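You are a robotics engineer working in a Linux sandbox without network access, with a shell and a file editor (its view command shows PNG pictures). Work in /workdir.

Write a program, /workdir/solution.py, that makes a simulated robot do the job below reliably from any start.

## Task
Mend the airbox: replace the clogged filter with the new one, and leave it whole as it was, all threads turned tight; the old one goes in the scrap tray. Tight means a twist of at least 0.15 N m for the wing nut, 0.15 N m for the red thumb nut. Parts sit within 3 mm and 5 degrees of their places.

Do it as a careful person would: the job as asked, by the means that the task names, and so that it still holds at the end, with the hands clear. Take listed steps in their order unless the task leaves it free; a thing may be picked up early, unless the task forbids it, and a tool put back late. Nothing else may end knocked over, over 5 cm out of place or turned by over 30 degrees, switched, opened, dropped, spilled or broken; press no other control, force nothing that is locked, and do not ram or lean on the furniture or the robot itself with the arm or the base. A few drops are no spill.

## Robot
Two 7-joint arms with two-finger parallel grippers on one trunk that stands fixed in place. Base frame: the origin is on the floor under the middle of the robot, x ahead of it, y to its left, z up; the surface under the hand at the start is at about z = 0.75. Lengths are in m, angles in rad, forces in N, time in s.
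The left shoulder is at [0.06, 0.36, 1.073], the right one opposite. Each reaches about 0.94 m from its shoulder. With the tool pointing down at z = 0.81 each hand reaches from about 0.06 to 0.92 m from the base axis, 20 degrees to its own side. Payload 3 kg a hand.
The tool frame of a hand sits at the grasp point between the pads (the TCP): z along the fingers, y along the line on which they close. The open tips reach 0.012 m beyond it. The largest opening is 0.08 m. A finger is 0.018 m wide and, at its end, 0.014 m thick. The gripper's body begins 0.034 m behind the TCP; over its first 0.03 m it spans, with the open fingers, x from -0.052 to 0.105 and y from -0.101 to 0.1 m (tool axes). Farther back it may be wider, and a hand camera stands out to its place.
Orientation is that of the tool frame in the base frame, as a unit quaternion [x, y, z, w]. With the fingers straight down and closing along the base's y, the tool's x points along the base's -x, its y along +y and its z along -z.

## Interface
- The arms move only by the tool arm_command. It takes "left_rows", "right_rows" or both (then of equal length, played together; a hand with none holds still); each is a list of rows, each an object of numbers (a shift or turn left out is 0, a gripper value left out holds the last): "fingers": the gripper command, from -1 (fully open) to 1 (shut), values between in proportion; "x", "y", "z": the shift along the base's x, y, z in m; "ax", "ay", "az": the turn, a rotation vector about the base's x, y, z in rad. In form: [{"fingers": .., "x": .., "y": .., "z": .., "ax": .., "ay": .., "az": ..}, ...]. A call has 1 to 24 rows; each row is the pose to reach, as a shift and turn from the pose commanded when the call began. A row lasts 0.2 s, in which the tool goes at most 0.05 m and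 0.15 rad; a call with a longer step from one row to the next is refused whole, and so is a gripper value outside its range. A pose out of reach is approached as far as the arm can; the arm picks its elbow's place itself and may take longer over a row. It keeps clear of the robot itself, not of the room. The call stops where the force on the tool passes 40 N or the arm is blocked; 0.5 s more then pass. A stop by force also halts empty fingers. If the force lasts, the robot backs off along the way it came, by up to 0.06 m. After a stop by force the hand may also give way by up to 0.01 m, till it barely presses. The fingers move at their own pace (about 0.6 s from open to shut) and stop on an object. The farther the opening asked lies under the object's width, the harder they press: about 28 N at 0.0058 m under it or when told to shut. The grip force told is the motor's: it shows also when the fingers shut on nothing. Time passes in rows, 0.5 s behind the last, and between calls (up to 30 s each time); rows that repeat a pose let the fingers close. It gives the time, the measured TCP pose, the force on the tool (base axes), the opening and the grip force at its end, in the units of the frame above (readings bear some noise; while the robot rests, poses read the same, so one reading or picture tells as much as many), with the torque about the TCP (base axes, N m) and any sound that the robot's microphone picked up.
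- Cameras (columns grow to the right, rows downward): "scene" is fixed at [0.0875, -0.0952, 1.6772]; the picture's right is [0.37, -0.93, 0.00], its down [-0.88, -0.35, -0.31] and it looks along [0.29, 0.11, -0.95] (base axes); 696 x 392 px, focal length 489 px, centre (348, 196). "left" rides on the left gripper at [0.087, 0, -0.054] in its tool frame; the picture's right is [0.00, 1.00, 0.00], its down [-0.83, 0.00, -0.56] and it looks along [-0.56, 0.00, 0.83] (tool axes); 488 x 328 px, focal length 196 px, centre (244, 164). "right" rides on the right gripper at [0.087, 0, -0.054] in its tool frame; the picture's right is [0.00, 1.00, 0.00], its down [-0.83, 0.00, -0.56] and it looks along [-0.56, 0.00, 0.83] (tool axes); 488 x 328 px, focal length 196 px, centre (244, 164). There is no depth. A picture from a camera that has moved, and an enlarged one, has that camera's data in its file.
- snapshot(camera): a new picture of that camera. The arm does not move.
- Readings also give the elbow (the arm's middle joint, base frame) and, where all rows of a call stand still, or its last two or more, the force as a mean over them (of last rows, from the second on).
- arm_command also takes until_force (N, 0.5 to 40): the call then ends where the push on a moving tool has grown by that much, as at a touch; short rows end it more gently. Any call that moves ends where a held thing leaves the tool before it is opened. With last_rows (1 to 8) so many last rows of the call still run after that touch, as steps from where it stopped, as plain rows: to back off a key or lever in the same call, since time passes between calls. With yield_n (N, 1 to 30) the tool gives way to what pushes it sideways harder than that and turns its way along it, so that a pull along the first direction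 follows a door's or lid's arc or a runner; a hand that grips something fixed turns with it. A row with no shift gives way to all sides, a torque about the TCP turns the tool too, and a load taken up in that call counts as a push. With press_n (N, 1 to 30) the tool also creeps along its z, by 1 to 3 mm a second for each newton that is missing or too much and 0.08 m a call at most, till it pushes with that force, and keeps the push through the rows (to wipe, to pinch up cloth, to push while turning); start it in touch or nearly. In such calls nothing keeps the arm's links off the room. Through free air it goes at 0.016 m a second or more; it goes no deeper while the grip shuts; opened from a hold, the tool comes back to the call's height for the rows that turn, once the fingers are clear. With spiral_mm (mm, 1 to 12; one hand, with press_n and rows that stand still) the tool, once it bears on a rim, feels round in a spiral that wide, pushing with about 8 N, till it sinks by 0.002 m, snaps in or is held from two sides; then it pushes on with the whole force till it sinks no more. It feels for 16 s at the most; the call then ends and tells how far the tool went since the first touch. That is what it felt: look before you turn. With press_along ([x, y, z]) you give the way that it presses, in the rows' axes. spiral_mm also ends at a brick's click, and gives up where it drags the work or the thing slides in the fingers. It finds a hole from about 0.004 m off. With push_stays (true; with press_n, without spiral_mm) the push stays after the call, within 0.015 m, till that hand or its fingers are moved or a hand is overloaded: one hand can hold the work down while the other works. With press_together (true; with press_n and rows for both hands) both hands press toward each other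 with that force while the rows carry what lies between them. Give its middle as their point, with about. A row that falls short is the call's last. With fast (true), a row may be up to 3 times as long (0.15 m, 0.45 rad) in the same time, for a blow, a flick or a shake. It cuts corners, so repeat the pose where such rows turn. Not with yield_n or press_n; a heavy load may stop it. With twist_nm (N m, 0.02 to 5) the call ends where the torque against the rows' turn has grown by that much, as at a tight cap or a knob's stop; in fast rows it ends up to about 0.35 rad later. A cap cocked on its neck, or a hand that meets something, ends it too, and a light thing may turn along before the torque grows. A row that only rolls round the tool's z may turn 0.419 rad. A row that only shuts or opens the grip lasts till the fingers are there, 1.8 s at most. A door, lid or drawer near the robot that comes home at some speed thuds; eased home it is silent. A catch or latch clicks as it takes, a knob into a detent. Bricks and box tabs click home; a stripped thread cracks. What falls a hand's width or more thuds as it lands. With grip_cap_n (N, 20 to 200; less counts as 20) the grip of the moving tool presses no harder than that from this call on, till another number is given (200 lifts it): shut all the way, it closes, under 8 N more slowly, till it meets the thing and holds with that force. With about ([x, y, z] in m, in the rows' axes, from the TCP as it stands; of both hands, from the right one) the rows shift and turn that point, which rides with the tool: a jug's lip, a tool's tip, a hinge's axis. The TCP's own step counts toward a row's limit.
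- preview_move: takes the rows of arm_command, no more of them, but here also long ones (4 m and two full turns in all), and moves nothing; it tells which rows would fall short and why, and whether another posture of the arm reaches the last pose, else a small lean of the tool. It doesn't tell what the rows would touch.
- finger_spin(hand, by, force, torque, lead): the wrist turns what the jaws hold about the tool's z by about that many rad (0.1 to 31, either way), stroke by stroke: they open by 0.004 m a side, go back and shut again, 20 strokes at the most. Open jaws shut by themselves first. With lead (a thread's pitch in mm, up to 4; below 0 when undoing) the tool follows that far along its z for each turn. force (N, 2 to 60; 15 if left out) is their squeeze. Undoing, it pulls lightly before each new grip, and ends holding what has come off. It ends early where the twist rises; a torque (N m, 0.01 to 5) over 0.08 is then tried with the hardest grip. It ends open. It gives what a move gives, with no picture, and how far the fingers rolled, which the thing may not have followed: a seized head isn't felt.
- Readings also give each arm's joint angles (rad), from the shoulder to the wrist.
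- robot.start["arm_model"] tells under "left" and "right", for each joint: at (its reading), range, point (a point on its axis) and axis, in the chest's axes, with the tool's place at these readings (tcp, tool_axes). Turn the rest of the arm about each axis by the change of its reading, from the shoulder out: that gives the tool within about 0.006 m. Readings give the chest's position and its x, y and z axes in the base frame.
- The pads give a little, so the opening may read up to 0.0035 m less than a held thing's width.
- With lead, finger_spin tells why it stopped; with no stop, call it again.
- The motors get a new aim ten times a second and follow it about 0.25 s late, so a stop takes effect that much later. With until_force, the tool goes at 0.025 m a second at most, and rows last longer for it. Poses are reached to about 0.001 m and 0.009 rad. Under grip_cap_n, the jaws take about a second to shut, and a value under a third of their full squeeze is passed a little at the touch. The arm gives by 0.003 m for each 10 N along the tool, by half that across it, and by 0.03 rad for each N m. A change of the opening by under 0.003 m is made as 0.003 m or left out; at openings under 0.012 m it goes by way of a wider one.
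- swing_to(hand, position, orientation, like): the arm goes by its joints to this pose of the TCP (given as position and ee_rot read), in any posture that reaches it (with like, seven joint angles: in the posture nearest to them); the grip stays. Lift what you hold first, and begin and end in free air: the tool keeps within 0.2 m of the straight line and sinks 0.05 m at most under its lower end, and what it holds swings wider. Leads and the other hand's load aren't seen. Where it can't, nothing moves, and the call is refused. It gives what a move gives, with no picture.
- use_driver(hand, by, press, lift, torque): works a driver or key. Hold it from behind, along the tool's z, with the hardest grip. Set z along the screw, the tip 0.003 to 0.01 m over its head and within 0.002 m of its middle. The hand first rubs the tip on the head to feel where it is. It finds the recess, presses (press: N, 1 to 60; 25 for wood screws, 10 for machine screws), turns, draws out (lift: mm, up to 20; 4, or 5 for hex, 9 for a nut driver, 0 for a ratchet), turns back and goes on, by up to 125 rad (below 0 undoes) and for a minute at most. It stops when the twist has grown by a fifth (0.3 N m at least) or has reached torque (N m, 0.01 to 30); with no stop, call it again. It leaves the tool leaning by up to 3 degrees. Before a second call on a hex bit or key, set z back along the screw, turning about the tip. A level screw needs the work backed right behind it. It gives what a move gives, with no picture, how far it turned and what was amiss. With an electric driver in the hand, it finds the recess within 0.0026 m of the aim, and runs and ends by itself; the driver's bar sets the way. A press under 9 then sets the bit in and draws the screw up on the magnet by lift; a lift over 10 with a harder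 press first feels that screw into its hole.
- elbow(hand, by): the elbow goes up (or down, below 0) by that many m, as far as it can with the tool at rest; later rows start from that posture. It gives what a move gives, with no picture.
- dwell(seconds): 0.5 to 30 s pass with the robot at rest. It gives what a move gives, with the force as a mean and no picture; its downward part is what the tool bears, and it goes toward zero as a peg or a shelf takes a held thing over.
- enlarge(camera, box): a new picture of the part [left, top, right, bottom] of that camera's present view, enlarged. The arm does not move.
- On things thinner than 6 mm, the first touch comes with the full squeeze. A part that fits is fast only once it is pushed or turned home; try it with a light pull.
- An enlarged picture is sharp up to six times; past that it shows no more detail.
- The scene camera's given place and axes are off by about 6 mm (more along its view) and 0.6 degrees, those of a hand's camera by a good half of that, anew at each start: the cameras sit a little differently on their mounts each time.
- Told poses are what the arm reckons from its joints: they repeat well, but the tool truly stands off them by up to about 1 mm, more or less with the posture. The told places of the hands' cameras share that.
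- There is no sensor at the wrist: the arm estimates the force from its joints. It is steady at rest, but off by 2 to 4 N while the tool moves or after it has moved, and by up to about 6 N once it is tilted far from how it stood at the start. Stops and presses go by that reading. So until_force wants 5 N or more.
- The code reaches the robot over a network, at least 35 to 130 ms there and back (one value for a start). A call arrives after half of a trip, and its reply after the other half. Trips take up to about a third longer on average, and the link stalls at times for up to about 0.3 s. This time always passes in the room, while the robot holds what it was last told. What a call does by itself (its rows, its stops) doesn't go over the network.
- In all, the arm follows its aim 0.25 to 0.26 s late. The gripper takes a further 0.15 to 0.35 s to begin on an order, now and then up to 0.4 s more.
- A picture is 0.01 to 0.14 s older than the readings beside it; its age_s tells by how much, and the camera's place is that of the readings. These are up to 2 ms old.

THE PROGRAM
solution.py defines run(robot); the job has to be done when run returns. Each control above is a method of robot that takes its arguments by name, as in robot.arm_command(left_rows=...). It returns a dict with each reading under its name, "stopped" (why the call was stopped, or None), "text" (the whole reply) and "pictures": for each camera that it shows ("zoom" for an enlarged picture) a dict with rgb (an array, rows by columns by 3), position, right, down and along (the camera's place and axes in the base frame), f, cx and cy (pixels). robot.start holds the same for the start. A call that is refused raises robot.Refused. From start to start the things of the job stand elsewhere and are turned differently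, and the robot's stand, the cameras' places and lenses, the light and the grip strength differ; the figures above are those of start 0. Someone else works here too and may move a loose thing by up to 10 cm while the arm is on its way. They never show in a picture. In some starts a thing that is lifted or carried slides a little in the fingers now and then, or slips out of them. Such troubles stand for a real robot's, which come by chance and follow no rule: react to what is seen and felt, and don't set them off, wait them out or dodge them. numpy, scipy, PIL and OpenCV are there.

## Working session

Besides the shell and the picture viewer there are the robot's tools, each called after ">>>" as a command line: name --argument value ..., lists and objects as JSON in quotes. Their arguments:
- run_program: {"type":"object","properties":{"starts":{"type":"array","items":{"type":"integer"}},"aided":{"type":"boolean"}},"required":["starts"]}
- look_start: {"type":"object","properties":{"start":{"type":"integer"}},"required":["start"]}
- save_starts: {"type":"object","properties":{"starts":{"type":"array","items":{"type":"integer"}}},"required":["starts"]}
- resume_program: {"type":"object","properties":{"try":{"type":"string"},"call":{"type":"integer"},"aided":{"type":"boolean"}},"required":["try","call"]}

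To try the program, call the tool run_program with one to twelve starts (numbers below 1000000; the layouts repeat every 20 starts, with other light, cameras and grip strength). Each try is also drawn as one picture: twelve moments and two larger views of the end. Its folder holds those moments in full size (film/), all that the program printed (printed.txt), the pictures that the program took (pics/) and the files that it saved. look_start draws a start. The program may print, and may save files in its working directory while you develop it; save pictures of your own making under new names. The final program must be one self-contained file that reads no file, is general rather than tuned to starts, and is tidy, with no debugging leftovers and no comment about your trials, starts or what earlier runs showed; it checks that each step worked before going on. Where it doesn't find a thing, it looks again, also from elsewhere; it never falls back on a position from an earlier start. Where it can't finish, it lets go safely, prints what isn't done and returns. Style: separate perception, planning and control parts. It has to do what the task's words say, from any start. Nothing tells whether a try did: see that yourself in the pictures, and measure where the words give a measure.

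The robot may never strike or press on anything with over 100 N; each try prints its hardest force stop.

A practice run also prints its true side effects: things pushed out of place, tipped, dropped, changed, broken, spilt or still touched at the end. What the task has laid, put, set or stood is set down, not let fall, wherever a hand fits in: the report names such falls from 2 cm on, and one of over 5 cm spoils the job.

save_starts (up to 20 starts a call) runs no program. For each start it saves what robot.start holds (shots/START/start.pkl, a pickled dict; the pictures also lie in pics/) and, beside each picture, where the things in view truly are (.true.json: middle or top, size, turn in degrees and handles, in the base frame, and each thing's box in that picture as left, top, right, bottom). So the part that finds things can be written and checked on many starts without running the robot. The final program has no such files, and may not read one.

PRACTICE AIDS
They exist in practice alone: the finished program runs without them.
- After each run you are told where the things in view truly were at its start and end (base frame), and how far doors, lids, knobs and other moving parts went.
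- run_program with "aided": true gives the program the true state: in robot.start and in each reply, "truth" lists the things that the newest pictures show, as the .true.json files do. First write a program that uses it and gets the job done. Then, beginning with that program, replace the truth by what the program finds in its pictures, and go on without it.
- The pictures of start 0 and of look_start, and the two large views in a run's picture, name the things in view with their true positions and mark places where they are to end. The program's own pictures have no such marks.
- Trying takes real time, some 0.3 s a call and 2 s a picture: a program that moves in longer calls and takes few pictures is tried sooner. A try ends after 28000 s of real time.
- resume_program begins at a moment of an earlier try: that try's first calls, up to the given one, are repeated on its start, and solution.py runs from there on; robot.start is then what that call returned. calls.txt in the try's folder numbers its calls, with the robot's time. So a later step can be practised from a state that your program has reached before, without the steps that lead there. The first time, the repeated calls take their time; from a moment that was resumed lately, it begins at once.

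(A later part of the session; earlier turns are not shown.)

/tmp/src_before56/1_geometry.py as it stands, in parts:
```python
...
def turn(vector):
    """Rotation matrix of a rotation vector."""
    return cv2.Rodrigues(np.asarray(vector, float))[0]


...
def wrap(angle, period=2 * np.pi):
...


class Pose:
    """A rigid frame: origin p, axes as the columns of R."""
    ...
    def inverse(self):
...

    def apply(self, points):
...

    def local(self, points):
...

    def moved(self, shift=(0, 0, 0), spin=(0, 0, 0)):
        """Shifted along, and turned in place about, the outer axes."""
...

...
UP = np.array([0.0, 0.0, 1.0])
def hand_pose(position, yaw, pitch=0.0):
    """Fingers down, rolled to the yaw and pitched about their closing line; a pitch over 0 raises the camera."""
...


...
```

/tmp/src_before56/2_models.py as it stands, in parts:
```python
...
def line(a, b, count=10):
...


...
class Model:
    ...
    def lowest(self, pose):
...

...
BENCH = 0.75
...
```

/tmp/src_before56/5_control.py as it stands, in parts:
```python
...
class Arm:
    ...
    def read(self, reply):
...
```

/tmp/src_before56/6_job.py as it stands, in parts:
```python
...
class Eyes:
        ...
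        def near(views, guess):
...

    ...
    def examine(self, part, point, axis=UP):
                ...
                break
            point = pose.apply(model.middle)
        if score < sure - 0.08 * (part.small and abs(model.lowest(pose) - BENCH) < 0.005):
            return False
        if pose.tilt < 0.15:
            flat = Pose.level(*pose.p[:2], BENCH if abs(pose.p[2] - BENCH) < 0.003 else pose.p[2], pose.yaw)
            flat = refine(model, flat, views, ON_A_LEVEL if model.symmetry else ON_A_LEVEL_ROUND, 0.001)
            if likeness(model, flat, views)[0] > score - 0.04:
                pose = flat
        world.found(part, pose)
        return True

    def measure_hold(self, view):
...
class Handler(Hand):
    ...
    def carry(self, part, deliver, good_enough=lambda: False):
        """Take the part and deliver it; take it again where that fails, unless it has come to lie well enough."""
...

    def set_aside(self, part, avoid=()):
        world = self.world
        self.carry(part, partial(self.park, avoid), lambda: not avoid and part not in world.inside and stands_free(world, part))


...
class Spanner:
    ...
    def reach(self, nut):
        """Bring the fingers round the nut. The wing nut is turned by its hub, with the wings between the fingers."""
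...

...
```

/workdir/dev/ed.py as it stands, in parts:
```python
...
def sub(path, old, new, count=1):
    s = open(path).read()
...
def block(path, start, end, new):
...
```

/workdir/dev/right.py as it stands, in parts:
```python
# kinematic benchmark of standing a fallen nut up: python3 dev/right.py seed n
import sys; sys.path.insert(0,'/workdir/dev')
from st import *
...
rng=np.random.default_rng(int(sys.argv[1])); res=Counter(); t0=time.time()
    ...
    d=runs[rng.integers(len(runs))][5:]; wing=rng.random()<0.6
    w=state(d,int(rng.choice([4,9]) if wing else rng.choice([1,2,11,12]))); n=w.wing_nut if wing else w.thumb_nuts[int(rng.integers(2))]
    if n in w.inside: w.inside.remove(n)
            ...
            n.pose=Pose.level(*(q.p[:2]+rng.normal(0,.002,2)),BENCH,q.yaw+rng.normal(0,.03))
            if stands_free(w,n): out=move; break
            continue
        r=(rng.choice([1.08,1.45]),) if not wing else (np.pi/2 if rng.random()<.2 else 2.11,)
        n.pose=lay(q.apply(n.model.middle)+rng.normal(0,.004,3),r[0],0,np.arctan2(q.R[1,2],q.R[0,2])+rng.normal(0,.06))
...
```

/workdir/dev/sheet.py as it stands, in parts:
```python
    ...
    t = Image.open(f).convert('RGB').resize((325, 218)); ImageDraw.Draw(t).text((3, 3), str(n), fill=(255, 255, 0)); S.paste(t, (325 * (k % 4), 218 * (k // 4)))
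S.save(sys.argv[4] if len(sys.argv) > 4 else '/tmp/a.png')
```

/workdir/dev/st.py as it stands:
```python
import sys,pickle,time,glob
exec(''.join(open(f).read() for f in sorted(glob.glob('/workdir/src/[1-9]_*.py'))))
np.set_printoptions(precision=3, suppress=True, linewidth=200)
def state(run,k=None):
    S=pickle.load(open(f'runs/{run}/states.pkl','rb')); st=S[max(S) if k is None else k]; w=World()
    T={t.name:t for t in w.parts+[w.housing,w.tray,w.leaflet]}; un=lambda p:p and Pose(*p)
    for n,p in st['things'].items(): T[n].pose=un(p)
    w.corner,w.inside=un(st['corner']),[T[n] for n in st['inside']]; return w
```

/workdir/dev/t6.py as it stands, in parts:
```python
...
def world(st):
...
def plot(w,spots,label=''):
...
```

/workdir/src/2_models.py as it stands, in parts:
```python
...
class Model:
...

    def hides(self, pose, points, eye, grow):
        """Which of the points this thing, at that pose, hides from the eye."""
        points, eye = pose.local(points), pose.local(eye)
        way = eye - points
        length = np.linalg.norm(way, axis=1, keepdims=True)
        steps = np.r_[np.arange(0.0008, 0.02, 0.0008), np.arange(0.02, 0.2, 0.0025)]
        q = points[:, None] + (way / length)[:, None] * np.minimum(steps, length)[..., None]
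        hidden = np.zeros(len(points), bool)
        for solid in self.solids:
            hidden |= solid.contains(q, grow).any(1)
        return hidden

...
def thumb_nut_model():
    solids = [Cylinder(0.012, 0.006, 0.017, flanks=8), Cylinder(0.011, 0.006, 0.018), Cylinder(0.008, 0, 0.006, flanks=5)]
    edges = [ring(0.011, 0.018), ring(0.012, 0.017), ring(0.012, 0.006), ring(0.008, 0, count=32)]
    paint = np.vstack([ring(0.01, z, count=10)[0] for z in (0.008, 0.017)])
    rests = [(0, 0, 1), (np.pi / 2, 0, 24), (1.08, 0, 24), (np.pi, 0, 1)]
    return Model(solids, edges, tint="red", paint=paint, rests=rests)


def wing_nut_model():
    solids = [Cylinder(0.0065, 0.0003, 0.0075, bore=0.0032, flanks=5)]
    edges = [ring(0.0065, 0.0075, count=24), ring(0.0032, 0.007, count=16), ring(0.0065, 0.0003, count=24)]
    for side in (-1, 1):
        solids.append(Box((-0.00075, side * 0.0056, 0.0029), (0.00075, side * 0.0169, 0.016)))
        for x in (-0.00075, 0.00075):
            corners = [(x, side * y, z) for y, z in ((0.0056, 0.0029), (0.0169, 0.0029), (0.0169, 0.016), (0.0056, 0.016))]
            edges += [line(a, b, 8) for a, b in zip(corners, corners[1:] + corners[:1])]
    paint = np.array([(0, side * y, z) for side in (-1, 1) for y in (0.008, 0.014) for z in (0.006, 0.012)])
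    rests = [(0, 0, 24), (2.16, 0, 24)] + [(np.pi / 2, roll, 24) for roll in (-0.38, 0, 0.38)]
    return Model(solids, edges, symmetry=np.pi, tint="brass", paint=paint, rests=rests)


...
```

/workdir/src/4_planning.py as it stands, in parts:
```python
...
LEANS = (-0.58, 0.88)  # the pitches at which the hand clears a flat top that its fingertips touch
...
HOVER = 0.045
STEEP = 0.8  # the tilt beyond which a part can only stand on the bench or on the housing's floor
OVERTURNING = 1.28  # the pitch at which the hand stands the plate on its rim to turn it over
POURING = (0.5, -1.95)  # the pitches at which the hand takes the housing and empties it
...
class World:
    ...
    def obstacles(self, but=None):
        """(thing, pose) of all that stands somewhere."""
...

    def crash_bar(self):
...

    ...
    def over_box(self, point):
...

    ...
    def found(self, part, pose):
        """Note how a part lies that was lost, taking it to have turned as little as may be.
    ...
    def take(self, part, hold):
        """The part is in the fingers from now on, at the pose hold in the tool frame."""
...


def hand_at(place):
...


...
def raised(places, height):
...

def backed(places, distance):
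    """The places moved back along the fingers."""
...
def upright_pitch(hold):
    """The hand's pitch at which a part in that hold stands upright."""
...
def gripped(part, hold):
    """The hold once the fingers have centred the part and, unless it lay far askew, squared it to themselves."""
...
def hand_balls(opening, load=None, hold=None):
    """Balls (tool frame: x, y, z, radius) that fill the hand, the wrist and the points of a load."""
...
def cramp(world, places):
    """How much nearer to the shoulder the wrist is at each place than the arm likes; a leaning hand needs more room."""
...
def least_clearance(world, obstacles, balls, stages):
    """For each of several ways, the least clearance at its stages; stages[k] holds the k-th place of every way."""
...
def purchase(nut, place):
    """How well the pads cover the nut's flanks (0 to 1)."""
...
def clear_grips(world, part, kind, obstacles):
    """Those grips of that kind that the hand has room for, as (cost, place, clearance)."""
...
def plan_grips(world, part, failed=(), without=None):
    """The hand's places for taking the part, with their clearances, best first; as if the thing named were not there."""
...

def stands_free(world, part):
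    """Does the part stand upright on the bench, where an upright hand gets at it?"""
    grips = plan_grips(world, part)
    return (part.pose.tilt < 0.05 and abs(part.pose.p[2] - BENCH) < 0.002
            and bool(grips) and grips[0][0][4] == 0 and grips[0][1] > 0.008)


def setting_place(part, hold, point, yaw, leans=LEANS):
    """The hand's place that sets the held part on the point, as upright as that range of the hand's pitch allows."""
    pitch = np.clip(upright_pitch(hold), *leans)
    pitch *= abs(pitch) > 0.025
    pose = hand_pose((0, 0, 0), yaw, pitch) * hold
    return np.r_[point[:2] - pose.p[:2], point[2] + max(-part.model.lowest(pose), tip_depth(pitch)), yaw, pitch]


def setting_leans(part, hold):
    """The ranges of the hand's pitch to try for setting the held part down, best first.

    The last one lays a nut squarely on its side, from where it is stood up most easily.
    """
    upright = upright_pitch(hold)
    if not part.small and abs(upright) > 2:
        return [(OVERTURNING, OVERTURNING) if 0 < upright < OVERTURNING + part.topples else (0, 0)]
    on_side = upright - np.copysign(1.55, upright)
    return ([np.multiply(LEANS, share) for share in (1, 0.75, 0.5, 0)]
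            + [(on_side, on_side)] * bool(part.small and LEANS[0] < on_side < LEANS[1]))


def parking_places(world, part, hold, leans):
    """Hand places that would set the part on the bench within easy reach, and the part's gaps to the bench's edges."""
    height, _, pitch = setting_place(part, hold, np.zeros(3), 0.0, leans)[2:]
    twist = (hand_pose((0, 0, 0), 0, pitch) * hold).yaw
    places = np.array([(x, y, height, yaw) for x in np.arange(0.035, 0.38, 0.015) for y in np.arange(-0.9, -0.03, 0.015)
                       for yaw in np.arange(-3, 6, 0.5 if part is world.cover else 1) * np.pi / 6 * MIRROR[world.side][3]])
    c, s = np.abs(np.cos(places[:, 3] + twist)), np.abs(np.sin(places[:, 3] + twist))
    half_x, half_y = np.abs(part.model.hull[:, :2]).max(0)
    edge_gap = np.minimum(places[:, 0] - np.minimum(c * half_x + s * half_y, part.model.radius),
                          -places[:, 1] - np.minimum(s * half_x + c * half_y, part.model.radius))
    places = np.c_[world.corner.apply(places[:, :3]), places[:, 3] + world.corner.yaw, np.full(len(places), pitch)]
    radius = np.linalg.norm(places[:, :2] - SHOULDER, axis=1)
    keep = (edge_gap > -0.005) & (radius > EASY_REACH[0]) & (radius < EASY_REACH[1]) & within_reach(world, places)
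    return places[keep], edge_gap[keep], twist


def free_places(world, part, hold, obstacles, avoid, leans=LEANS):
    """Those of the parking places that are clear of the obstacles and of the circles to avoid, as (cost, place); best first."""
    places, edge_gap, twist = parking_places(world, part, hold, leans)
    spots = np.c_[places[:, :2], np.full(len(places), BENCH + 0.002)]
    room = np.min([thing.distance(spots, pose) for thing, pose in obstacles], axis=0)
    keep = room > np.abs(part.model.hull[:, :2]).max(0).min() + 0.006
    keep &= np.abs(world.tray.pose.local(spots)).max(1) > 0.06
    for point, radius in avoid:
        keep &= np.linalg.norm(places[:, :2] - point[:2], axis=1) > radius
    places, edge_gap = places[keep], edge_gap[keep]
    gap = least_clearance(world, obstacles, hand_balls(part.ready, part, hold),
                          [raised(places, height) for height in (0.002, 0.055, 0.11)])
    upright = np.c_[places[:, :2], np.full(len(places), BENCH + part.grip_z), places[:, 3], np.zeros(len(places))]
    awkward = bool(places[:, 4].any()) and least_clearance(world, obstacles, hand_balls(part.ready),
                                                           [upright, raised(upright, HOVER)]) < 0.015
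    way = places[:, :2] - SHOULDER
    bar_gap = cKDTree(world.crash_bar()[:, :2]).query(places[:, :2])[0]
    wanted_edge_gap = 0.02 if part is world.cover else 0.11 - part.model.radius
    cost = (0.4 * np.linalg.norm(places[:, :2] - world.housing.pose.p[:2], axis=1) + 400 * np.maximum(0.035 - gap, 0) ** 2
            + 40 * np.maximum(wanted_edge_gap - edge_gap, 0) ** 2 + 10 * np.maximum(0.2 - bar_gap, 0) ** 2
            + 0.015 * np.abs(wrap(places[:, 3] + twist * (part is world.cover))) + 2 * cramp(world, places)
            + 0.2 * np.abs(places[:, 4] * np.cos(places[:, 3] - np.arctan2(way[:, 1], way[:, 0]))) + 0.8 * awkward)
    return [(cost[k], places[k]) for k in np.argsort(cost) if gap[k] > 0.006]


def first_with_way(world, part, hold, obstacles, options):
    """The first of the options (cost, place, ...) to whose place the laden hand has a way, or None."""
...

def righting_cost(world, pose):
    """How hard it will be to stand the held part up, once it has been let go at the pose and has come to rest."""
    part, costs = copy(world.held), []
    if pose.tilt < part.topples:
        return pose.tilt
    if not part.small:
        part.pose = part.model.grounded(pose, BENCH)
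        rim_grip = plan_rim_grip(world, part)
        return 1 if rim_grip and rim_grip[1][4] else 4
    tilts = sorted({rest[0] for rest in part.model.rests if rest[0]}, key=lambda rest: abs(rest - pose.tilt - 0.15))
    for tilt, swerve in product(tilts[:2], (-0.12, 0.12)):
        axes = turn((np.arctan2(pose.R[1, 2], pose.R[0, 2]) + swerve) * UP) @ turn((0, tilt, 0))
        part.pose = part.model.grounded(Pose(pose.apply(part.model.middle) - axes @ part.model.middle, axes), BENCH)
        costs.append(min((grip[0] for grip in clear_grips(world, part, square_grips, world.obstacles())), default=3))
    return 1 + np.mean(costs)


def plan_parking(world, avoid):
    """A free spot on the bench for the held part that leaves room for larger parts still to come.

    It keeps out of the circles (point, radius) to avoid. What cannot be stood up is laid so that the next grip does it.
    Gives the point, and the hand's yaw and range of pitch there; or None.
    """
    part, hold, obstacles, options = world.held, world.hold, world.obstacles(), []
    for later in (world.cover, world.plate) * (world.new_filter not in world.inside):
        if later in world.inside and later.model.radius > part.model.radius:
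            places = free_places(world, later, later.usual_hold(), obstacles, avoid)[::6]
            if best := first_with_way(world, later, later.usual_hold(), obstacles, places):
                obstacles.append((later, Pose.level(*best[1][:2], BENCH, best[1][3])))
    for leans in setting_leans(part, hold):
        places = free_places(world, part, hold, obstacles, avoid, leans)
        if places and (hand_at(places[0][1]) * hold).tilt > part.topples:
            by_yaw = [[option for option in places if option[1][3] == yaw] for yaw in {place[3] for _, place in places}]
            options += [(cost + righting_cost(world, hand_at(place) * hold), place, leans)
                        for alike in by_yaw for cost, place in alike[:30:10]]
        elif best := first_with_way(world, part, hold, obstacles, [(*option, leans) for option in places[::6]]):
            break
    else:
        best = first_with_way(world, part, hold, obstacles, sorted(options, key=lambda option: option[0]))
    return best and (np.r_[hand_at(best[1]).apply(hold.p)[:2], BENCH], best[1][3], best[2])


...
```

```bash
cd /workdir && cp /tmp/src_before56/4_planning.py src/ && python3 - <<'EOF'
import sys; sys.path.insert(0,'dev')
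from ed import *
block(P,'def setting_leans(','def parking_places(','''def setting_leans(part, hold):
    """The ranges of the hand's pitch to try for setting the held part down, each of which gives another pitch."""
    upright = upright_pitch(hold)
    if not part.small and abs(upright) > 2:
        return [(OVERTURNING, OVERTURNING) if 0 < upright < OVERTURNING + part.topples else (0, 0)]
    ranges = [np.multiply(LEANS, share) for share in (0, 0.5, 0.75, 1)]
    return list({round(np.clip(upright, *leans), 1): leans for leans in ranges}.values())


def later_cost(world, part, pose, obstacles, places):
    """What it costs later on to let the part go at each of the places; pose is its attitude with the hand's yaw taken out.

    What stands wants room for an upright hand, and what falls over for one that leans far enough to stand it up.
    """
    heading = np.arctan2(pose.R[1, 2], pose.R[0, 2])
    wanted = ([(0, 0)] if pose.tilt < part.topples else [(0, LEANS[0])] if not part.small else
              [(heading + k * np.pi, LEANS[1 - k % 2]) for k in range(-2, 3)])
    costs, swerve = [], np.array([0, 0, 0, 0.12, 0])
    for turned, pitch in wanted:
        grips = places * (1, 1, 0, 1, 0) + (0, 0, BENCH + part.grip_z + 0.006, turned, pitch)
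        gaps = least_clearance(world, obstacles, hand_balls(part.ready), [grips - swerve, grips + swerve, backed(grips, HOVER)])
        costs.append(np.where(gaps > 0.012, 2 * cramp(world, grips), 1.0))
    return np.min(costs, axis=0) + np.interp(pose.tilt / part.topples, (0, 1, 1.3), (0, 0.5, 1.5)) + 2 * max(pose.tilt - 2, 0)


''')
block(P,'def righting_cost(','def plan_parking(','')
block(P,'    for leans in setting_leans(part, hold):\n        places','    return best and (np.r_[hand_at(best[1])','''    for leans in setting_leans(part, hold):
        options += [(*option, leans) for option in free_places(world, part, hold, obstacles, avoid, leans)]
    best = first_with_way(world, part, hold, obstacles, sorted(options, key=lambda option: option[0])[::6])
''')
sub(P,'''    twist = (hand_pose((0, 0, 0), 0, pitch) * hold).yaw
    places = np.array(''','''    attitude = hand_pose((0, 0, 0), 0, pitch) * hold
    places = np.array(''')
sub(P,'''    c, s = np.abs(np.cos(places[:, 3] + twist)), np.abs(np.sin(places[:, 3] + twist))''','''    c, s = np.abs(np.cos(places[:, 3] + attitude.yaw)), np.abs(np.sin(places[:, 3] + attitude.yaw))''')
sub(P,'''    return places[keep], edge_gap[keep], twist''','''    return places[keep], edge_gap[keep], attitude''')
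sub(P,'''    """Hand places that would set the part on the bench within easy reach, and the part's gaps to the bench's edges."""''','''    """Hand places that would set the part on the bench within easy reach.

    Also gives the part's gaps to the bench's edges, and its attitude with the hand's yaw taken out.
    """''')
sub(P,'''    places, edge_gap, twist = parking_places(''','''    places, edge_gap, attitude = parking_places(''')
sub(P,'''                          [raised(places, height) for height in (0.002, 0.055, 0.11)])
    way =''','''                          [raised(places, height) for height in (0.002, 0.055, 0.11)])
    places, edge_gap, gap = (column[gap > 0.006] for column in (places, edge_gap, gap))
    way =''')
sub(P,'''wrap(places[:, 3] + twist * (part is world.cover))''','''wrap(places[:, 3] + attitude.yaw * (part is world.cover))''')
sub(P,'''    return [(cost[k], places[k]) for k in np.argsort(cost) if gap[k] > 0.006]''','''    if abs(upright_pitch(hold)) > 0.05:
        cost += later_cost(world, part, attitude, obstacles, places)
    return [(cost[k], places[k]) for k in np.argsort(cost)]''')
EOF
grep -n "copy" src/*.py; sed -n '/^def plan_parking/,/^def plan_pinch/p' src/4_planning.py
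(timeout 500 python3 dev/right.py 2 30 v > /tmp/r1.txt 2>&1 &) ; timeout 500 python3 dev/right.py 1 30 v; sleep 5; cat /tmp/r1.txt
```

```text
src/1_geometry.py:2:from copy import copy
src/6_job.py:250:        arm.roll(arm.aim_yaw + np.copysign(np.pi / 2, arm.middle_yaw - arm.aim_yaw))
def plan_parking(world, avoid):
    """A free spot on the bench for the held part that leaves room for larger parts still to come.

    It keeps out of the circles (point, radius) to avoid. What cannot be stood up is laid so that the next grip does it.
    Gives the point, and the hand's yaw and range of pitch there; or None.
    """
    part, hold, obstacles, options = world.held, world.hold, world.obstacles(), []
    for later in (world.cover, world.plate) * (world.new_filter not in world.inside):
        if later in world.inside and later.model.radius > part.model.radius:
            places = free_places(world, later, later.usual_hold(), obstacles, avoid)[::6]
            if best := first_with_way(world, later, later.usual_hold(), obstacles, places):
                obstacles.append((later, Pose.level(*best[1][:2], BENCH, best[1][3])))
    for leans in setting_leans(part, hold):
        options += [(*option, leans) for option in free_places(world, part, hold, obstacles, avoid, leans)]
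    best = first_with_way(world, part, hold, obstacles, sorted(options, key=lambda option: option[0])[::6])
    return best and (np.r_[hand_at(best[1]).apply(hold.p)[:2], BENCH], best[1][3], best[2])


def plan_pinch(world, plate):
3 040_start108 wing nut nogrip [ 0.52 -0.29] []
10 040_start103 wing nut nogrip [ 0.51 -0.06] []
11 035_start98 wing nut stuck [0.55 0.08] [(0.4, 0.0, 0.66, 1.98), (0.6, 0.0, 0.66, 2.08), (0.6, 0.0, 0.66, 2.07), (0.4, 0.0, 0.44, 1.55), (0.2, 1.0, 0.44, 1.33), (0.2, 1.0, 0.44, 1.87), (0.2, 1.0, 0.44, 1.87), (0.2, 1.0, 0.44, 1.87), (0.2, 1.0, 0.44, 1.87)]
15 040_start105 right thumb nut nogrip [0.59 0.07] []
18 040_start108 wing nut noway later [ 0.6  -0.06] [(0.4, 0.0, -0.0, 1.79), (0.6, 1.0, -0.0, 1.51)]
20 040_start106 wing nut stuck [0.51 0.18] [(0.2, 1.0, -0.0, 1.91), (0.2, 1.0, -0.58, 0.79), (-0.2, 1.0, -0.29, 2.02), (0.2, 1.0, -0.0, 1.91), (0.2, 1.0, -0.0, 1.91), (0.2, 1.0, -0.0, 1.91), (0.2, 1.0, -0.0, 1.91), (0.2, 1.0, -0.58, 0.79), (0.4, 1.0, 0.0, 1.97)]
24 040_start100 wing nut 4 [0.32 0.23] [(-0.4, 1.0, 0.0, 1.71), (-0.58, 1.0, 0.0, 1.53), (-0.58, 1.0, 0.0, 1.53), (-0.4, 1.0, 0.66, 0.51)]
25 040_start110 wing nut stuck [ 0.3  -0.21] [(0.0, 0.0, -0.43, 2.02), (-0.2, 0.0, -0.43, 2.04), (0.0, 0.0, -0.29, 2.0), (-0.2, 0.0, -0.43, 2.0), (-0.2, 0.0, -0.43, 2.0), (-0.2, 1.0, -0.43, 1.92), (0.0, 1.0, -0.29, 1.82), (0.0, 1.0, -0.29, 1.82), (0.0, 1.0, -0.29, 1.82)]
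26 035_start96 wing nut 9 [ 0.37 -0.16] [(-0.2, 1.0, 0.66, 1.34), (0.4, 1.0, 0.66, 1.85), (0.4, 1.0, 0.66, 1.85), (0.4, 1.0, 0.66, 1.85), (0.4, 1.0, 0.66, 1.31), (0.4, 1.0, 0.66, 1.85), (-0.2, 1.0, -0.0, 1.77), (0.88, 1.0, -0.43, 0.79), (-0.2, 1.0, 0.88, 0.49)]
thumb [('1', 8), ('2', 4), ('3', 2), ('nogrip', 1)]
wing [('1', 1), ('2', 6), ('4', 1), ('9', 1), ('nogrip', 2), ('noway later', 1), ('stuck', 3)]
234 s
3 035_start98 wing nut stuck [ 0.49 -0.2 ] [(0.2, 0.0, -0.29, 1.33), (-0.2, 0.0, -0.43, 2.01), (-0.2, 0.0, -0.58, 2.02), (0.4, 0.0, 0.66, 2.01), (0.6, 0.0, 0.66, 2.08), (0.4, 0.0, 0.66, 1.97), (0.6, 0.0, 0.66, 2.08), (0.4, 0.0, 0.44, 1.55), (0.2, 1.0, 0.44, 1.33)]
8 040_start110 wing nut 6 [0.32 0.25] [(-0.4, 1.0, 0.0, 1.76), (0.0, 1.0, 0.44, 1.67), (0.4, 1.0, 0.66, 1.85), (0.4, 1.0, 0.66, 1.85), (0.4, 1.0, 0.0, 1.97), (-0.4, 1.0, 0.66, 0.51)]
11 040_start110 wing nut stuck [0.29 0.23] [(0.0, 1.0, 0.44, 1.67), (0.2, 1.0, 0.44, 1.87), (0.4, 1.0, 0.66, 1.85), (0.4, 1.0, 0.66, 1.85), (0.4, 1.0, 0.66, 1.85), (0.4, 1.0, 0.66, 1.85), (0.4, 1.0, 0.66, 1.85), (0.4, 1.0, 0.66, 1.85), (0.4, 1.0, 0.66, 1.85)]
14 035_start97 right thumb nut 4 [0.58 0.24] [(0.0, 0.0, 0.0, 1.08), (0.0, 0.0, 0.0, 1.45), (-0.2, 1.0, 0.88, 0.37), (0.2, 1.0, 0.2, 0.0)]
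15 035_start98 wing nut stuck [ 0.58 -0.1 ] [(0.2, 0.0, 0.0, 2.27), (-0.4, 1.0, 0.44, 1.27), (0.2, 1.0, 0.44, 1.87), (0.2, 1.0, 0.44, 1.87), (0.2, 1.0, 0.44, 1.87), (0.2, 1.0, 0.44, 1.87), (0.0, 1.0, -0.29, 1.82), (0.0, 1.0, -0.29, 1.82), (0.0, 1.0, -0.29, 1.82)]
18 040_start107 wing nut nogrip [ 0.56 -0.01] []
20 040_start106 right thumb nut 4 [ 0.46 -0.23] [(0.2, 0.0, -0.0, 1.07), (0.0, 0.0, -0.0, 1.45), (0.6, 1.0, 0.0, 2.05), (0.88, 1.0, -0.2, 0.0)]
22 040_start108 wing nut 4 [ 0.48 -0.24] [(-0.58, 0.0, 0.0, 2.21), (-0.2, 1.0, 0.0, 1.91), (0.75, 1.0, -0.0, 1.36), (0.4, 1.0, -0.58, 0.59)]
23 035_start94 wing nut nogrip [ 0.57 -0.18] []
```

```bash
cd /workdir && cat > /tmp/t1.py <<'EOF'
import sys; sys.path.insert(0,'/workdir/dev')
from st import *
import matplotlib; matplotlib.use('Agg'); import matplotlib.pyplot as plt
fig,axs=plt.subplots(2,3,figsize=(15,11))
for row,(run,k) in zip(axs.T,(('040_start110',9),('035_start98',9),('040_start106',4))):
    w=state(run,k); n=w.wing_nut
    if n in w.inside: w.inside.remove(n)
    n.pose=None; obs=w.obstacles()
    for ax,pitch in zip(row,LEANS):
        pl=np.array([(x,y,0.0215,yaw) for x in np.arange(0.035,0.45,0.015) for y in np.arange(-0.9,-0.03,0.015) for yaw in np.arange(-9,12)*np.pi/6])
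        pl=np.c_[w.corner.apply(pl[:,:3]),pl[:,3],np.full(len(pl),pitch)]
        g=least_clearance(w,obs,hand_balls(n.ready),[pl,backed(pl,HOVER)])
        sw=np.array([0,0,0,.12,0]); g2=least_clearance(w,obs,hand_balls(n.ready),[pl-sw,pl+sw,backed(pl,HOVER)])
        print(run,pitch,(g>0.001).sum(),(g>0.012).sum(),(g2>0.012).sum(),g.max(), sorted(set(np.round(pl[g>0.001,3],1))))
        for m,c in ((g>0.001,'r'),(g2>0.012,'g')):
            ax.quiver(-pl[m,1],pl[m,0],-np.sin(pl[m,3]),np.cos(pl[m,3]),color=c,scale=60,width=.002)
        for t,p in obs:
            h=p.apply(t.model.hull); ax.plot(-h[:,1],h[:,0],'k.',ms=1)
        b=w.crash_bar(); ax.plot(-b[:,1],b[:,0],'b'); ax.set_aspect('equal'); ax.set_title(f'{run} {pitch}'); ax.plot(.36,.06,'ko')
plt.tight_layout(); plt.savefig('/tmp/a.png',dpi=80)
EOF
python3 /tmp/t1.py
```

```text
Traceback (most recent call last):
  File "/tmp/t1.py", line 3, in <module>
    import matplotlib; matplotlib.use('Agg'); import matplotlib.pyplot as plt
    ^^^^^^^^^^^^^^^^^
ModuleNotFoundError: No module named 'matplotlib'
```

View /tmp/a.png

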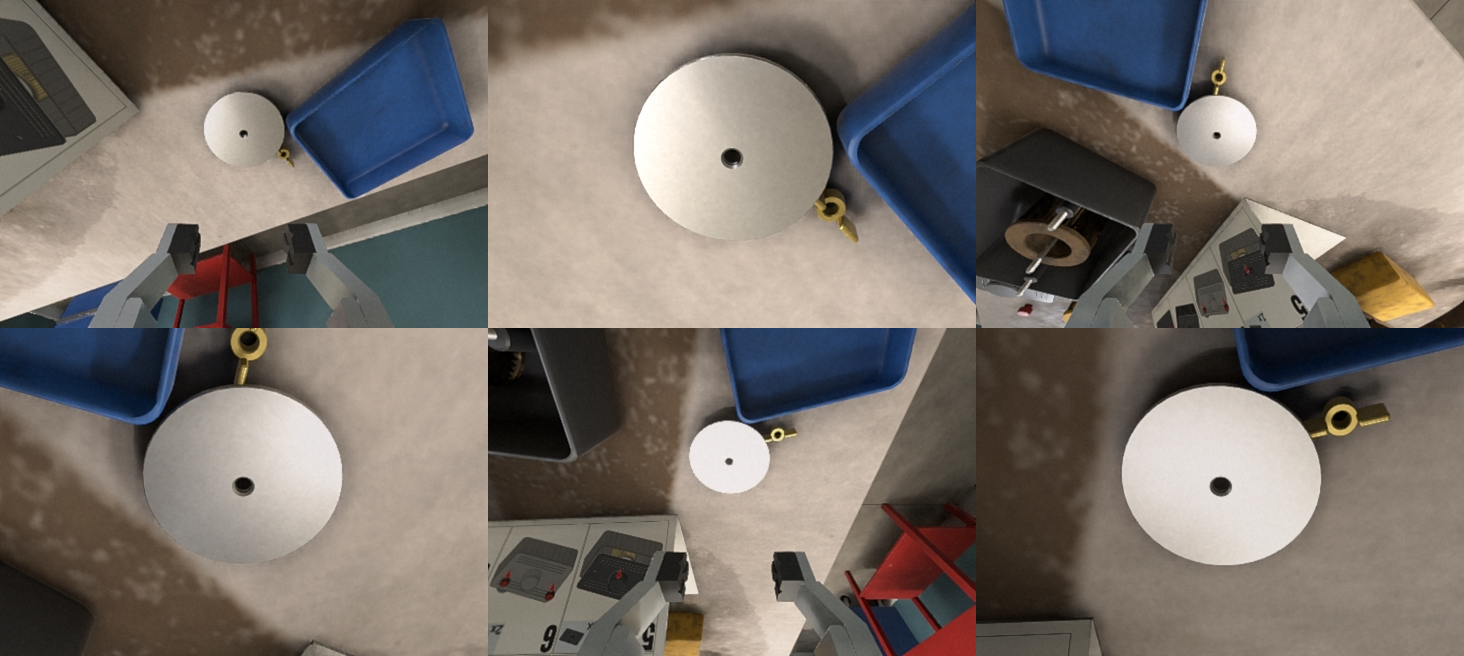

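```bash
cd /workdir && cat > /tmp/t1.py <<'EOF'
import sys; sys.path.insert(0,'/workdir/dev')
from st import *
import cv2
cols=[]
for (run,k) in (('040_start110',9),('035_start98',9),('040_start106',4)):
    w=state(run,k); n=w.wing_nut
    if n in w.inside: w.inside.remove(n)
    n.pose=None; obs=w.obstacles(); ims=[]
    for pitch in LEANS:
        im=np.full((330,520,3),255,np.uint8); px=lambda p:(int((0.45-p[1])*450),int((0.85-p[0])*450))
        pl=np.array([(x,y,0.0215,yaw) for x in np.arange(0.035,0.45,0.015) for y in np.arange(-0.9,-0.03,0.015) for yaw in np.arange(-9,12)*np.pi/6])
        pl=np.c_[w.corner.apply(pl[:,:3]),pl[:,3],np.full(len(pl),pitch)]
        g=least_clearance(w,obs,hand_balls(n.ready),[pl,backed(pl,HOVER)])
        sw=np.array([0,0,0,.12,0]); g2=least_clearance(w,obs,hand_balls(n.ready),[pl-sw,pl+sw,backed(pl,HOVER)])
        print(run,pitch,(g>0.001).sum(),(g>0.012).sum(),(g2>0.012).sum(),g.max().round(3), np.unique(np.round(pl[g>0.001,3],1)))
        for m,c in ((g>0.001,(0,0,255)),(g2>0.012,(0,160,0))):
            for p in pl[m]: cv2.line(im,px(p),px(p[:2]+.008*np.array([np.cos(p[3]),np.sin(p[3])])),c)
        for t,p in obs:
            for h in p.apply(t.model.hull): cv2.circle(im,px(h),1,(0,0,0),-1)
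        for b in w.crash_bar(): cv2.circle(im,px(b),2,(255,0,0),-1)
        cv2.circle(im,px(w.corner.p),4,(255,0,255),-1); cv2.putText(im,f'{run} {pitch}',(5,15),0,.5,(0,0,0)); ims.append(im)
    cols.append(np.vstack(ims))
cv2.imwrite('/tmp/a.png',np.hstack(cols))
EOF
python3 /tmp/t1.py
```

```text
040_start110 -0.58 277 14 0 0.017 [0.  0.5 1.  1.6 2.1 2.6 3.1 3.7 4.2 4.7]
040_start110 0.88 197 10 2 0.022 [-1.6  0.   0.5  1.   1.6  2.1  3.1  3.7]
035_start98 -0.58 415 242 160 0.027 [0.  0.5 1.  1.6 2.1 2.6 3.1 3.7]
035_start98 0.88 662 312 202 0.034 [-1.6  0.   0.5  1.   1.6  2.1  2.6  3.7]
040_start106 -0.58 340 69 58 0.027 [0.  0.5 1.  1.6 2.1 2.6 3.1 3.7 4.2]
040_start106 0.88 197 41 27 0.034 [-1.6 -1.  -0.5  0.   0.5  1.   1.6  2.1  2.6  3.1]
```

View /tmp/a.png

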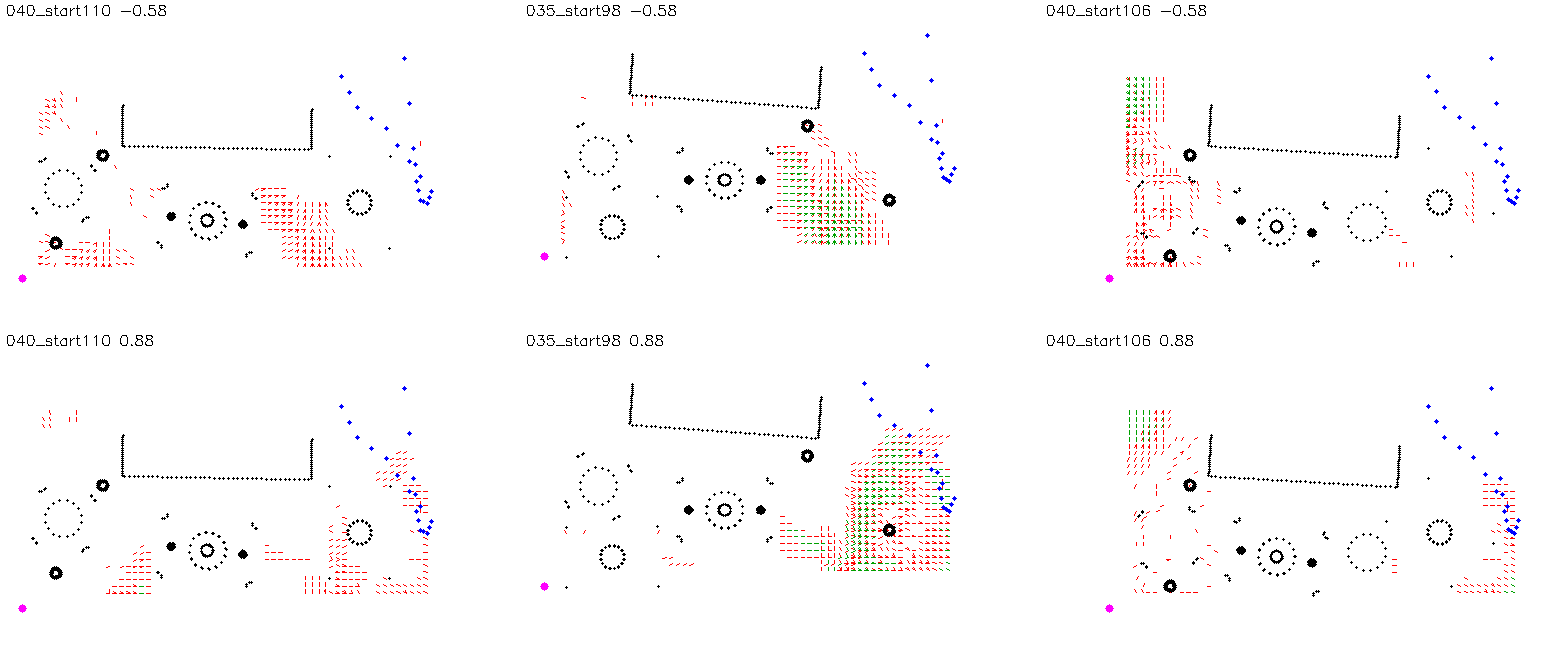

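```bash
cd /workdir && cat > /tmp/t2.py <<'EOF'
import sys; sys.path.insert(0,'/workdir/dev')
from st import *
def lay(p,tilt,roll,head):
    R=turn(head*UP)@turn((0,tilt,0))@turn(roll*UP); q=Pose(np.r_[p[:2],0]-(R@n.model.middle)*(1,1,0),R); return q.moved((0,0,BENCH-n.model.lowest(q)))
for k in (9,4):
  w=state('035_start98',k); n=w.wing_nut
  if n in w.inside: w.inside.remove(n)
  for head in (0,np.pi):
    n.pose=lay(np.array([0.5,-0.25,0]),2.11,0,head)
    hand=hand_pose(n.middle+(0,0,.008),0,0.0); w.take(n,gripped(n,hand.inverse()*n.pose)); print(k,'upright',upright_pitch(w.hold))
    for leans in setting_leans(n,w.hold):
        o=free_places(w,n,w.hold,w.obstacles(),(),leans); att=parking_places(w,n,w.hold,leans)[2]
        P_=np.array([p for c,p in o]); lc=later_cost(w,n,att,w.obstacles(),P_)
        print('  ',leans,len(o),o[0][0].round(2),o[0][1],lc[0].round(2),'best later',lc.min().round(2),P_[lc.argmin()],o[lc.argmin()][0].round(2),round(att.tilt,2))
    s=plan_parking(w,()); pl=setting_place(n,w.hold,*s); q=hand_at(pl)*w.hold; print('  chosen',pl); w.held=None
    n.pose=lay(q.apply(n.model.middle),2.11,0,np.arctan2(q.R[1,2],q.R[0,2]))
    seen=set()
    for c,pl,gap in sorted(clear_grips(w,n,square_grips,w.obstacles(n)),key=lambda g:g[0]):
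        kk=(round(pl[3],1),pl[4])
        if kk in seen or len(seen)>3: continue
        seen.add(kk); print('       ',round(c,2),pl,round(gap,4),round(purchase(n,pl),2))
EOF
python3 /tmp/t2.py
```

```text
9 upright -2.11
   [-0.  0.] 902 1.82 [ 0.45  -0.25   0.763  0.    -0.   ] 1.72 best later 1.72 [ 0.45  -0.25   0.763  0.    -0.   ] 1.82 2.11
   [-0.29  0.44] 558 1.83 [ 0.435 -0.31   0.764  1.047 -0.29 ] 1.5 best later 1.5 [ 0.435 -0.31   0.764  1.047 -0.29 ] 1.83 1.82
   [-0.435  0.66 ] 243 2.04 [ 0.42  -0.325  0.765  1.047 -0.435] 1.5 best later 1.5 [ 0.42  -0.325  0.765  1.047 -0.435] 2.04 1.67
   [-0.58  0.88] 132 2.2 [ 0.42  -0.325  0.765  1.047 -0.58 ] 1.5 best later 1.5 [ 0.42  -0.325  0.765  1.047 -0.58 ] 2.2 1.53
  chosen [ 0.45  -0.25   0.763  0.    -0.   ]
        1.69 [ 0.452 -0.25   0.766  3.142 -0.58 ] 0.0239 0.37
        2.22 [ 0.449 -0.25   0.766  3.142 -0.4  ] 0.031 0.51
        2.3 [ 0.449 -0.25   0.765  3.142 -0.2  ] 0.0395 0.63
        2.41 [ 0.454 -0.25   0.763  3.142  0.   ] 0.0371 0.64
9 upright 2.11
   [-0.  0.] 902 1.86 [ 0.465 -0.19   0.763  1.571  0.   ] 1.74 best later 1.72 [ 0.48  -0.325  0.763 -1.571  0.   ] 1.93 2.11
   [-0.29  0.44] 711 2.61 [ 0.405 -0.205  0.765 -1.047  0.44 ] 2.5 best later 2.5 [ 0.405 -0.205  0.765 -1.047  0.44 ] 2.61 1.67
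   [-0.435  0.66 ] 399 2.67 [ 0.45  -0.31   0.765  1.571  0.66 ] 2.5 best later 2.5 [ 0.45  -0.31   0.765  1.571  0.66 ] 2.67 1.45
   [-0.58  0.88] 216 2.79 [ 0.48  -0.325  0.765  1.571  0.88 ] 2.5 best later 2.5 [ 0.48  -0.325  0.765  1.571  0.88 ] 2.79 1.23
  chosen [ 0.465 -0.19   0.763  1.571  0.   ]
        1.72 [ 0.465 -0.191  0.766  1.571 -0.58 ] 0.009 0.37
        2.21 [ 0.465 -0.188  0.766  1.571 -0.4  ] 0.0335 0.51
        2.3 [ 0.465 -0.188  0.765  1.571 -0.2  ] 0.0344 0.63
        2.41 [ 0.465 -0.193  0.763  1.571  0.   ] 0.0303 0.64
4 upright -2.11
   [-0.  0.] 38 2.9 [ 0.585  0.14   0.763  0.    -0.   ] 2.72 best later 2.72 [ 0.585  0.14   0.763  0.    -0.   ] 2.9 2.11
   [-0.29  0.44] 39 2.86 [ 0.585  0.17   0.764  0.    -0.29 ] 2.5 best later 2.5 [ 0.585  0.17   0.764  0.    -0.29 ] 2.86 1.82
   [-0.435  0.66 ] 19 2.93 [ 0.525 -0.145  0.765  1.571 -0.435] 2.5 best later 2.5 [ 0.525 -0.145  0.765  1.571 -0.435] 2.93 1.67
   [-0.58  0.88] 9 3.13 [ 0.375 -0.13   0.765  1.571 -0.58 ] 2.5 best later 2.5 [ 0.375 -0.13   0.765  1.571 -0.58 ] 3.13 1.53
  chosen [ 0.315  0.065  0.764  0.    -0.29 ]
        2.95 [0.316 0.065 0.763 0.    0.   ] 0.0038 0.71
        2.97 [0.319 0.065 0.765 3.142 0.2  ] 0.0076 0.5
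        3.26 [ 0.319  0.065  0.765  0.    -0.2  ] 0.0087 0.5
        3.96 [0.324 0.065 0.766 3.142 0.4  ] 0.0134 0.06
4 upright 2.11
   [-0.  0.] 38 2.9 [0.585 0.14  0.763 0.    0.   ] 2.72 best later 2.72 [0.585 0.14  0.763 0.    0.   ] 2.9 2.11
   [-0.29  0.44] 125 2.81 [ 0.525 -0.25   0.765  0.524  0.44 ] 2.5 best later 2.5 [ 0.525 -0.25   0.765  0.524  0.44 ] 2.81 1.67
   [-0.435  0.66 ] 51 2.92 [0.48  0.125 0.765 1.571 0.66 ] 2.5 best later 2.5 [0.48  0.125 0.765 1.571 0.66 ] 2.92 1.45
   [-0.58  0.88] 7 3.29 [ 0.375 -0.505  0.765  1.047  0.88 ] 2.5 best later 2.5 [ 0.375 -0.505  0.765  1.047  0.88 ] 3.29 1.23
  chosen [ 0.525 -0.25   0.765  0.524  0.44 ]
        3.03 [ 0.521 -0.252  0.765  0.524  0.2  ] 0.0039 0.5
        3.34 [ 0.521 -0.252  0.765  3.665 -0.2  ] 0.0039 0.5
        3.5 [ 0.523 -0.251  0.766  0.524  0.4  ] 0.0159 0.4
        3.83 [ 0.523 -0.251  0.766  0.524  0.6  ] 0.0071 0.37
```

```bash
cd /workdir && python3 - <<'EOF'
import sys; sys.path.insert(0,'dev')
from ed import *
sub(G,'from copy import copy\n','')
sub(P,'''OVERTURNING = 1.28''','''ON_SIDE = 1.59  # the tilt at which a nut that is let go stays squarely on its side, from where it is stood up most easily
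OVERTURNING = 1.28''')
sub(P,'''    ranges = [np.multiply(LEANS, share) for share in (0, 0.5, 0.75, 1)]
    return list({round(np.clip(upright, *leans), 1): leans for leans in ranges}.values())''','''    on_side = upright - np.copysign(ON_SIDE, upright)
    ranges = [np.multiply(LEANS, share) for share in (0, 0.5, 0.75, 1)]
    ranges += [(on_side, on_side)] * bool(part.small and abs(upright) > 1 and LEANS[0] < on_side < LEANS[1])
    return list({round(np.clip(upright, *leans), 1): leans for leans in ranges}.values())''')
block(P,'def later_cost(','def parking_places(','''def later_cost(world, part, attitude, obstacles, places):
    """What it costs later on to let the part go at each of the places; its attitude has the hand's yaw taken out.

    What stands wants room for an upright hand, and what falls over for one that leans far enough to stand it up.
    """
    tilt, heading = attitude.tilt, np.arctan2(attitude.R[1, 2], attitude.R[0, 2])
    wanted = ([(0, 0, 0)] if tilt < part.topples else [(0, LEANS[0], 0)] if not part.small else
              [(heading + k * np.pi, share * LEANS[1 - k % 2], 1 - share) for k in range(-2, 3) for share in (1, 0.6)])
    costs, swerve = np.ones(len(places)), np.array([0, 0, 0, 0.1, 0])
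    for turned, pitch, cost in wanted:
        grips = places * (1, 1, 0, 1, 0) + (0, 0, BENCH + part.grip_z + 0.006, turned, pitch)
        gaps = least_clearance(world, obstacles, hand_balls(part.ready), [grips - swerve, grips + swerve, backed(grips, HOVER)])
        costs = np.minimum(costs, cost + np.interp(gaps, (0, 0.002, 0.012), (1, 0.3, 0)) + cramp(world, grips))
    falling = np.interp(tilt / part.topples, (0, 1, 1.3), (0, 0.5, 1.5)) + 2 * max(tilt - 2, 0)
    return costs + falling - 0.4 * (abs(tilt - ON_SIDE) < 0.03)


''')
block(P,'def stands_free(','def setting_place(','''def lies_aside(world, part, avoid):
    """Does the part lie on the bare bench, outside the circles (point, radius) to avoid? Only a nut need not lie flat."""
    return ((part.small or part.pose.tilt < 0.05) and abs(part.model.lowest(part.pose) - BENCH) < 0.003
            and not world.over_box(part.middle) and np.abs(world.tray.pose.local(part.middle)).max() > 0.06
            and all(np.linalg.norm((part.middle - point)[:2]) > radius - 0.02 for point, radius in avoid))


''')
block(J,'    def set_aside(','\n\n# -----','''    def set_aside(self, part, avoid=()):
        self.carry(part, partial(self.park, avoid), partial(lies_aside, self.world, part, avoid))
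''')
sub(M,'''    def hides(self, pose''','''    def settled(self, pose):
        """The pose, turned about the middle to the tilt of a rest if one is near."""
        error, hinge = min((rest[0] - pose.tilt for rest in self.rests), key=abs), np.cross(UP, pose.R[:, 2])
        axes = turn(error * (abs(error) < 0.09) * hinge / (np.linalg.norm(hinge) + 1e-9)) @ pose.R
        return Pose(pose.apply(self.middle) - axes @ self.middle, axes)

    def hides(self, pose''')
sub(M,'(np.pi / 2, 0, 24), (1.08, 0, 24)','(1.45, 0, 24), (1.08, 0, 24)')
sub(M,'(2.16, 0, 24)','(2.11, 0, 24)')
sub(J,'''                pose = flat
        world.found(part, pose)''','''                pose = flat
        elif part.small:
            pose = model.settled(pose)
        world.found(part, pose)''')
s=open('dev/right.py').read()
s=s.replace("int(rng.choice([4,9]) if wing else rng.choice([1,2,11,12]))","9 if wing else int(rng.choice([11,12]))").replace("if stands_free(w,n): out=move; break","g=plan_grips(w,n)\n            if g and abs(g[0][0][4])<.26: out=move; break").replace("rng.random()<.2 else 2.11","rng.random()<(.6 if abs(q.tilt-1.59)<.03 else .1) else 2.11")
open('dev/right.py','w').write(s)
EOF
sed -n '/def set_aside/,+8p' src/6_job.py
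(timeout 500 python3 dev/right.py 2 40 v > /tmp/r1.txt 2>&1 &) ; timeout 500 python3 dev/right.py 1 40 v; sleep 25; cat /tmp/r1.txt
```

```text
    def set_aside(self, part, avoid=()):
        self.carry(part, partial(self.park, avoid), partial(lies_aside, self.world, part, avoid))


# ----------------------------------------------------------------------------
# Threads
# ----------------------------------------------------------------------------

PITCH = 0.001 / (2 * np.pi)  # metres that a nut travels for each radian
7 035_start95 left thumb nut nogrip [0.46 0.04] []
10 040_start103 wing nut nogrip [ 0.51 -0.06] []
15 040_start105 right thumb nut nogrip [0.59 0.07] []
38 040_start106 wing nut 5 [0.47 0.19] [(0.2, 0.0, -0.29, 1.89), (0.0, 1.0, 0.0, 2.11), (-0.58, 1.0, -0.06, 1.59), (-0.58, 1.0, -0.06, 1.59), (-0.4, 1.0, 0.66, 0.51)]
39 035_start96 right thumb nut nogrip [ 0.58 -0.03] []
thumb [('1', 8), ('2', 7), ('nogrip', 3)]
wing [('1', 3), ('2', 16), ('3', 1), ('5', 1), ('nogrip', 1)]
323 s
18 040_start107 wing nut nogrip [ 0.56 -0.01] []
23 035_start94 wing nut nogrip [ 0.57 -0.18] []
29 040_start102 wing nut nogrip [0.48 0.05] []
31 040_start101 wing nut 4 [0.54 0.  ] [(0.2, 0.0, 0.44, 2.02), (-0.2, 1.0, 0.32, 1.59), (-0.2, 1.0, 0.32, 1.59), (-0.4, 1.0, 0.88, 0.29)]
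```

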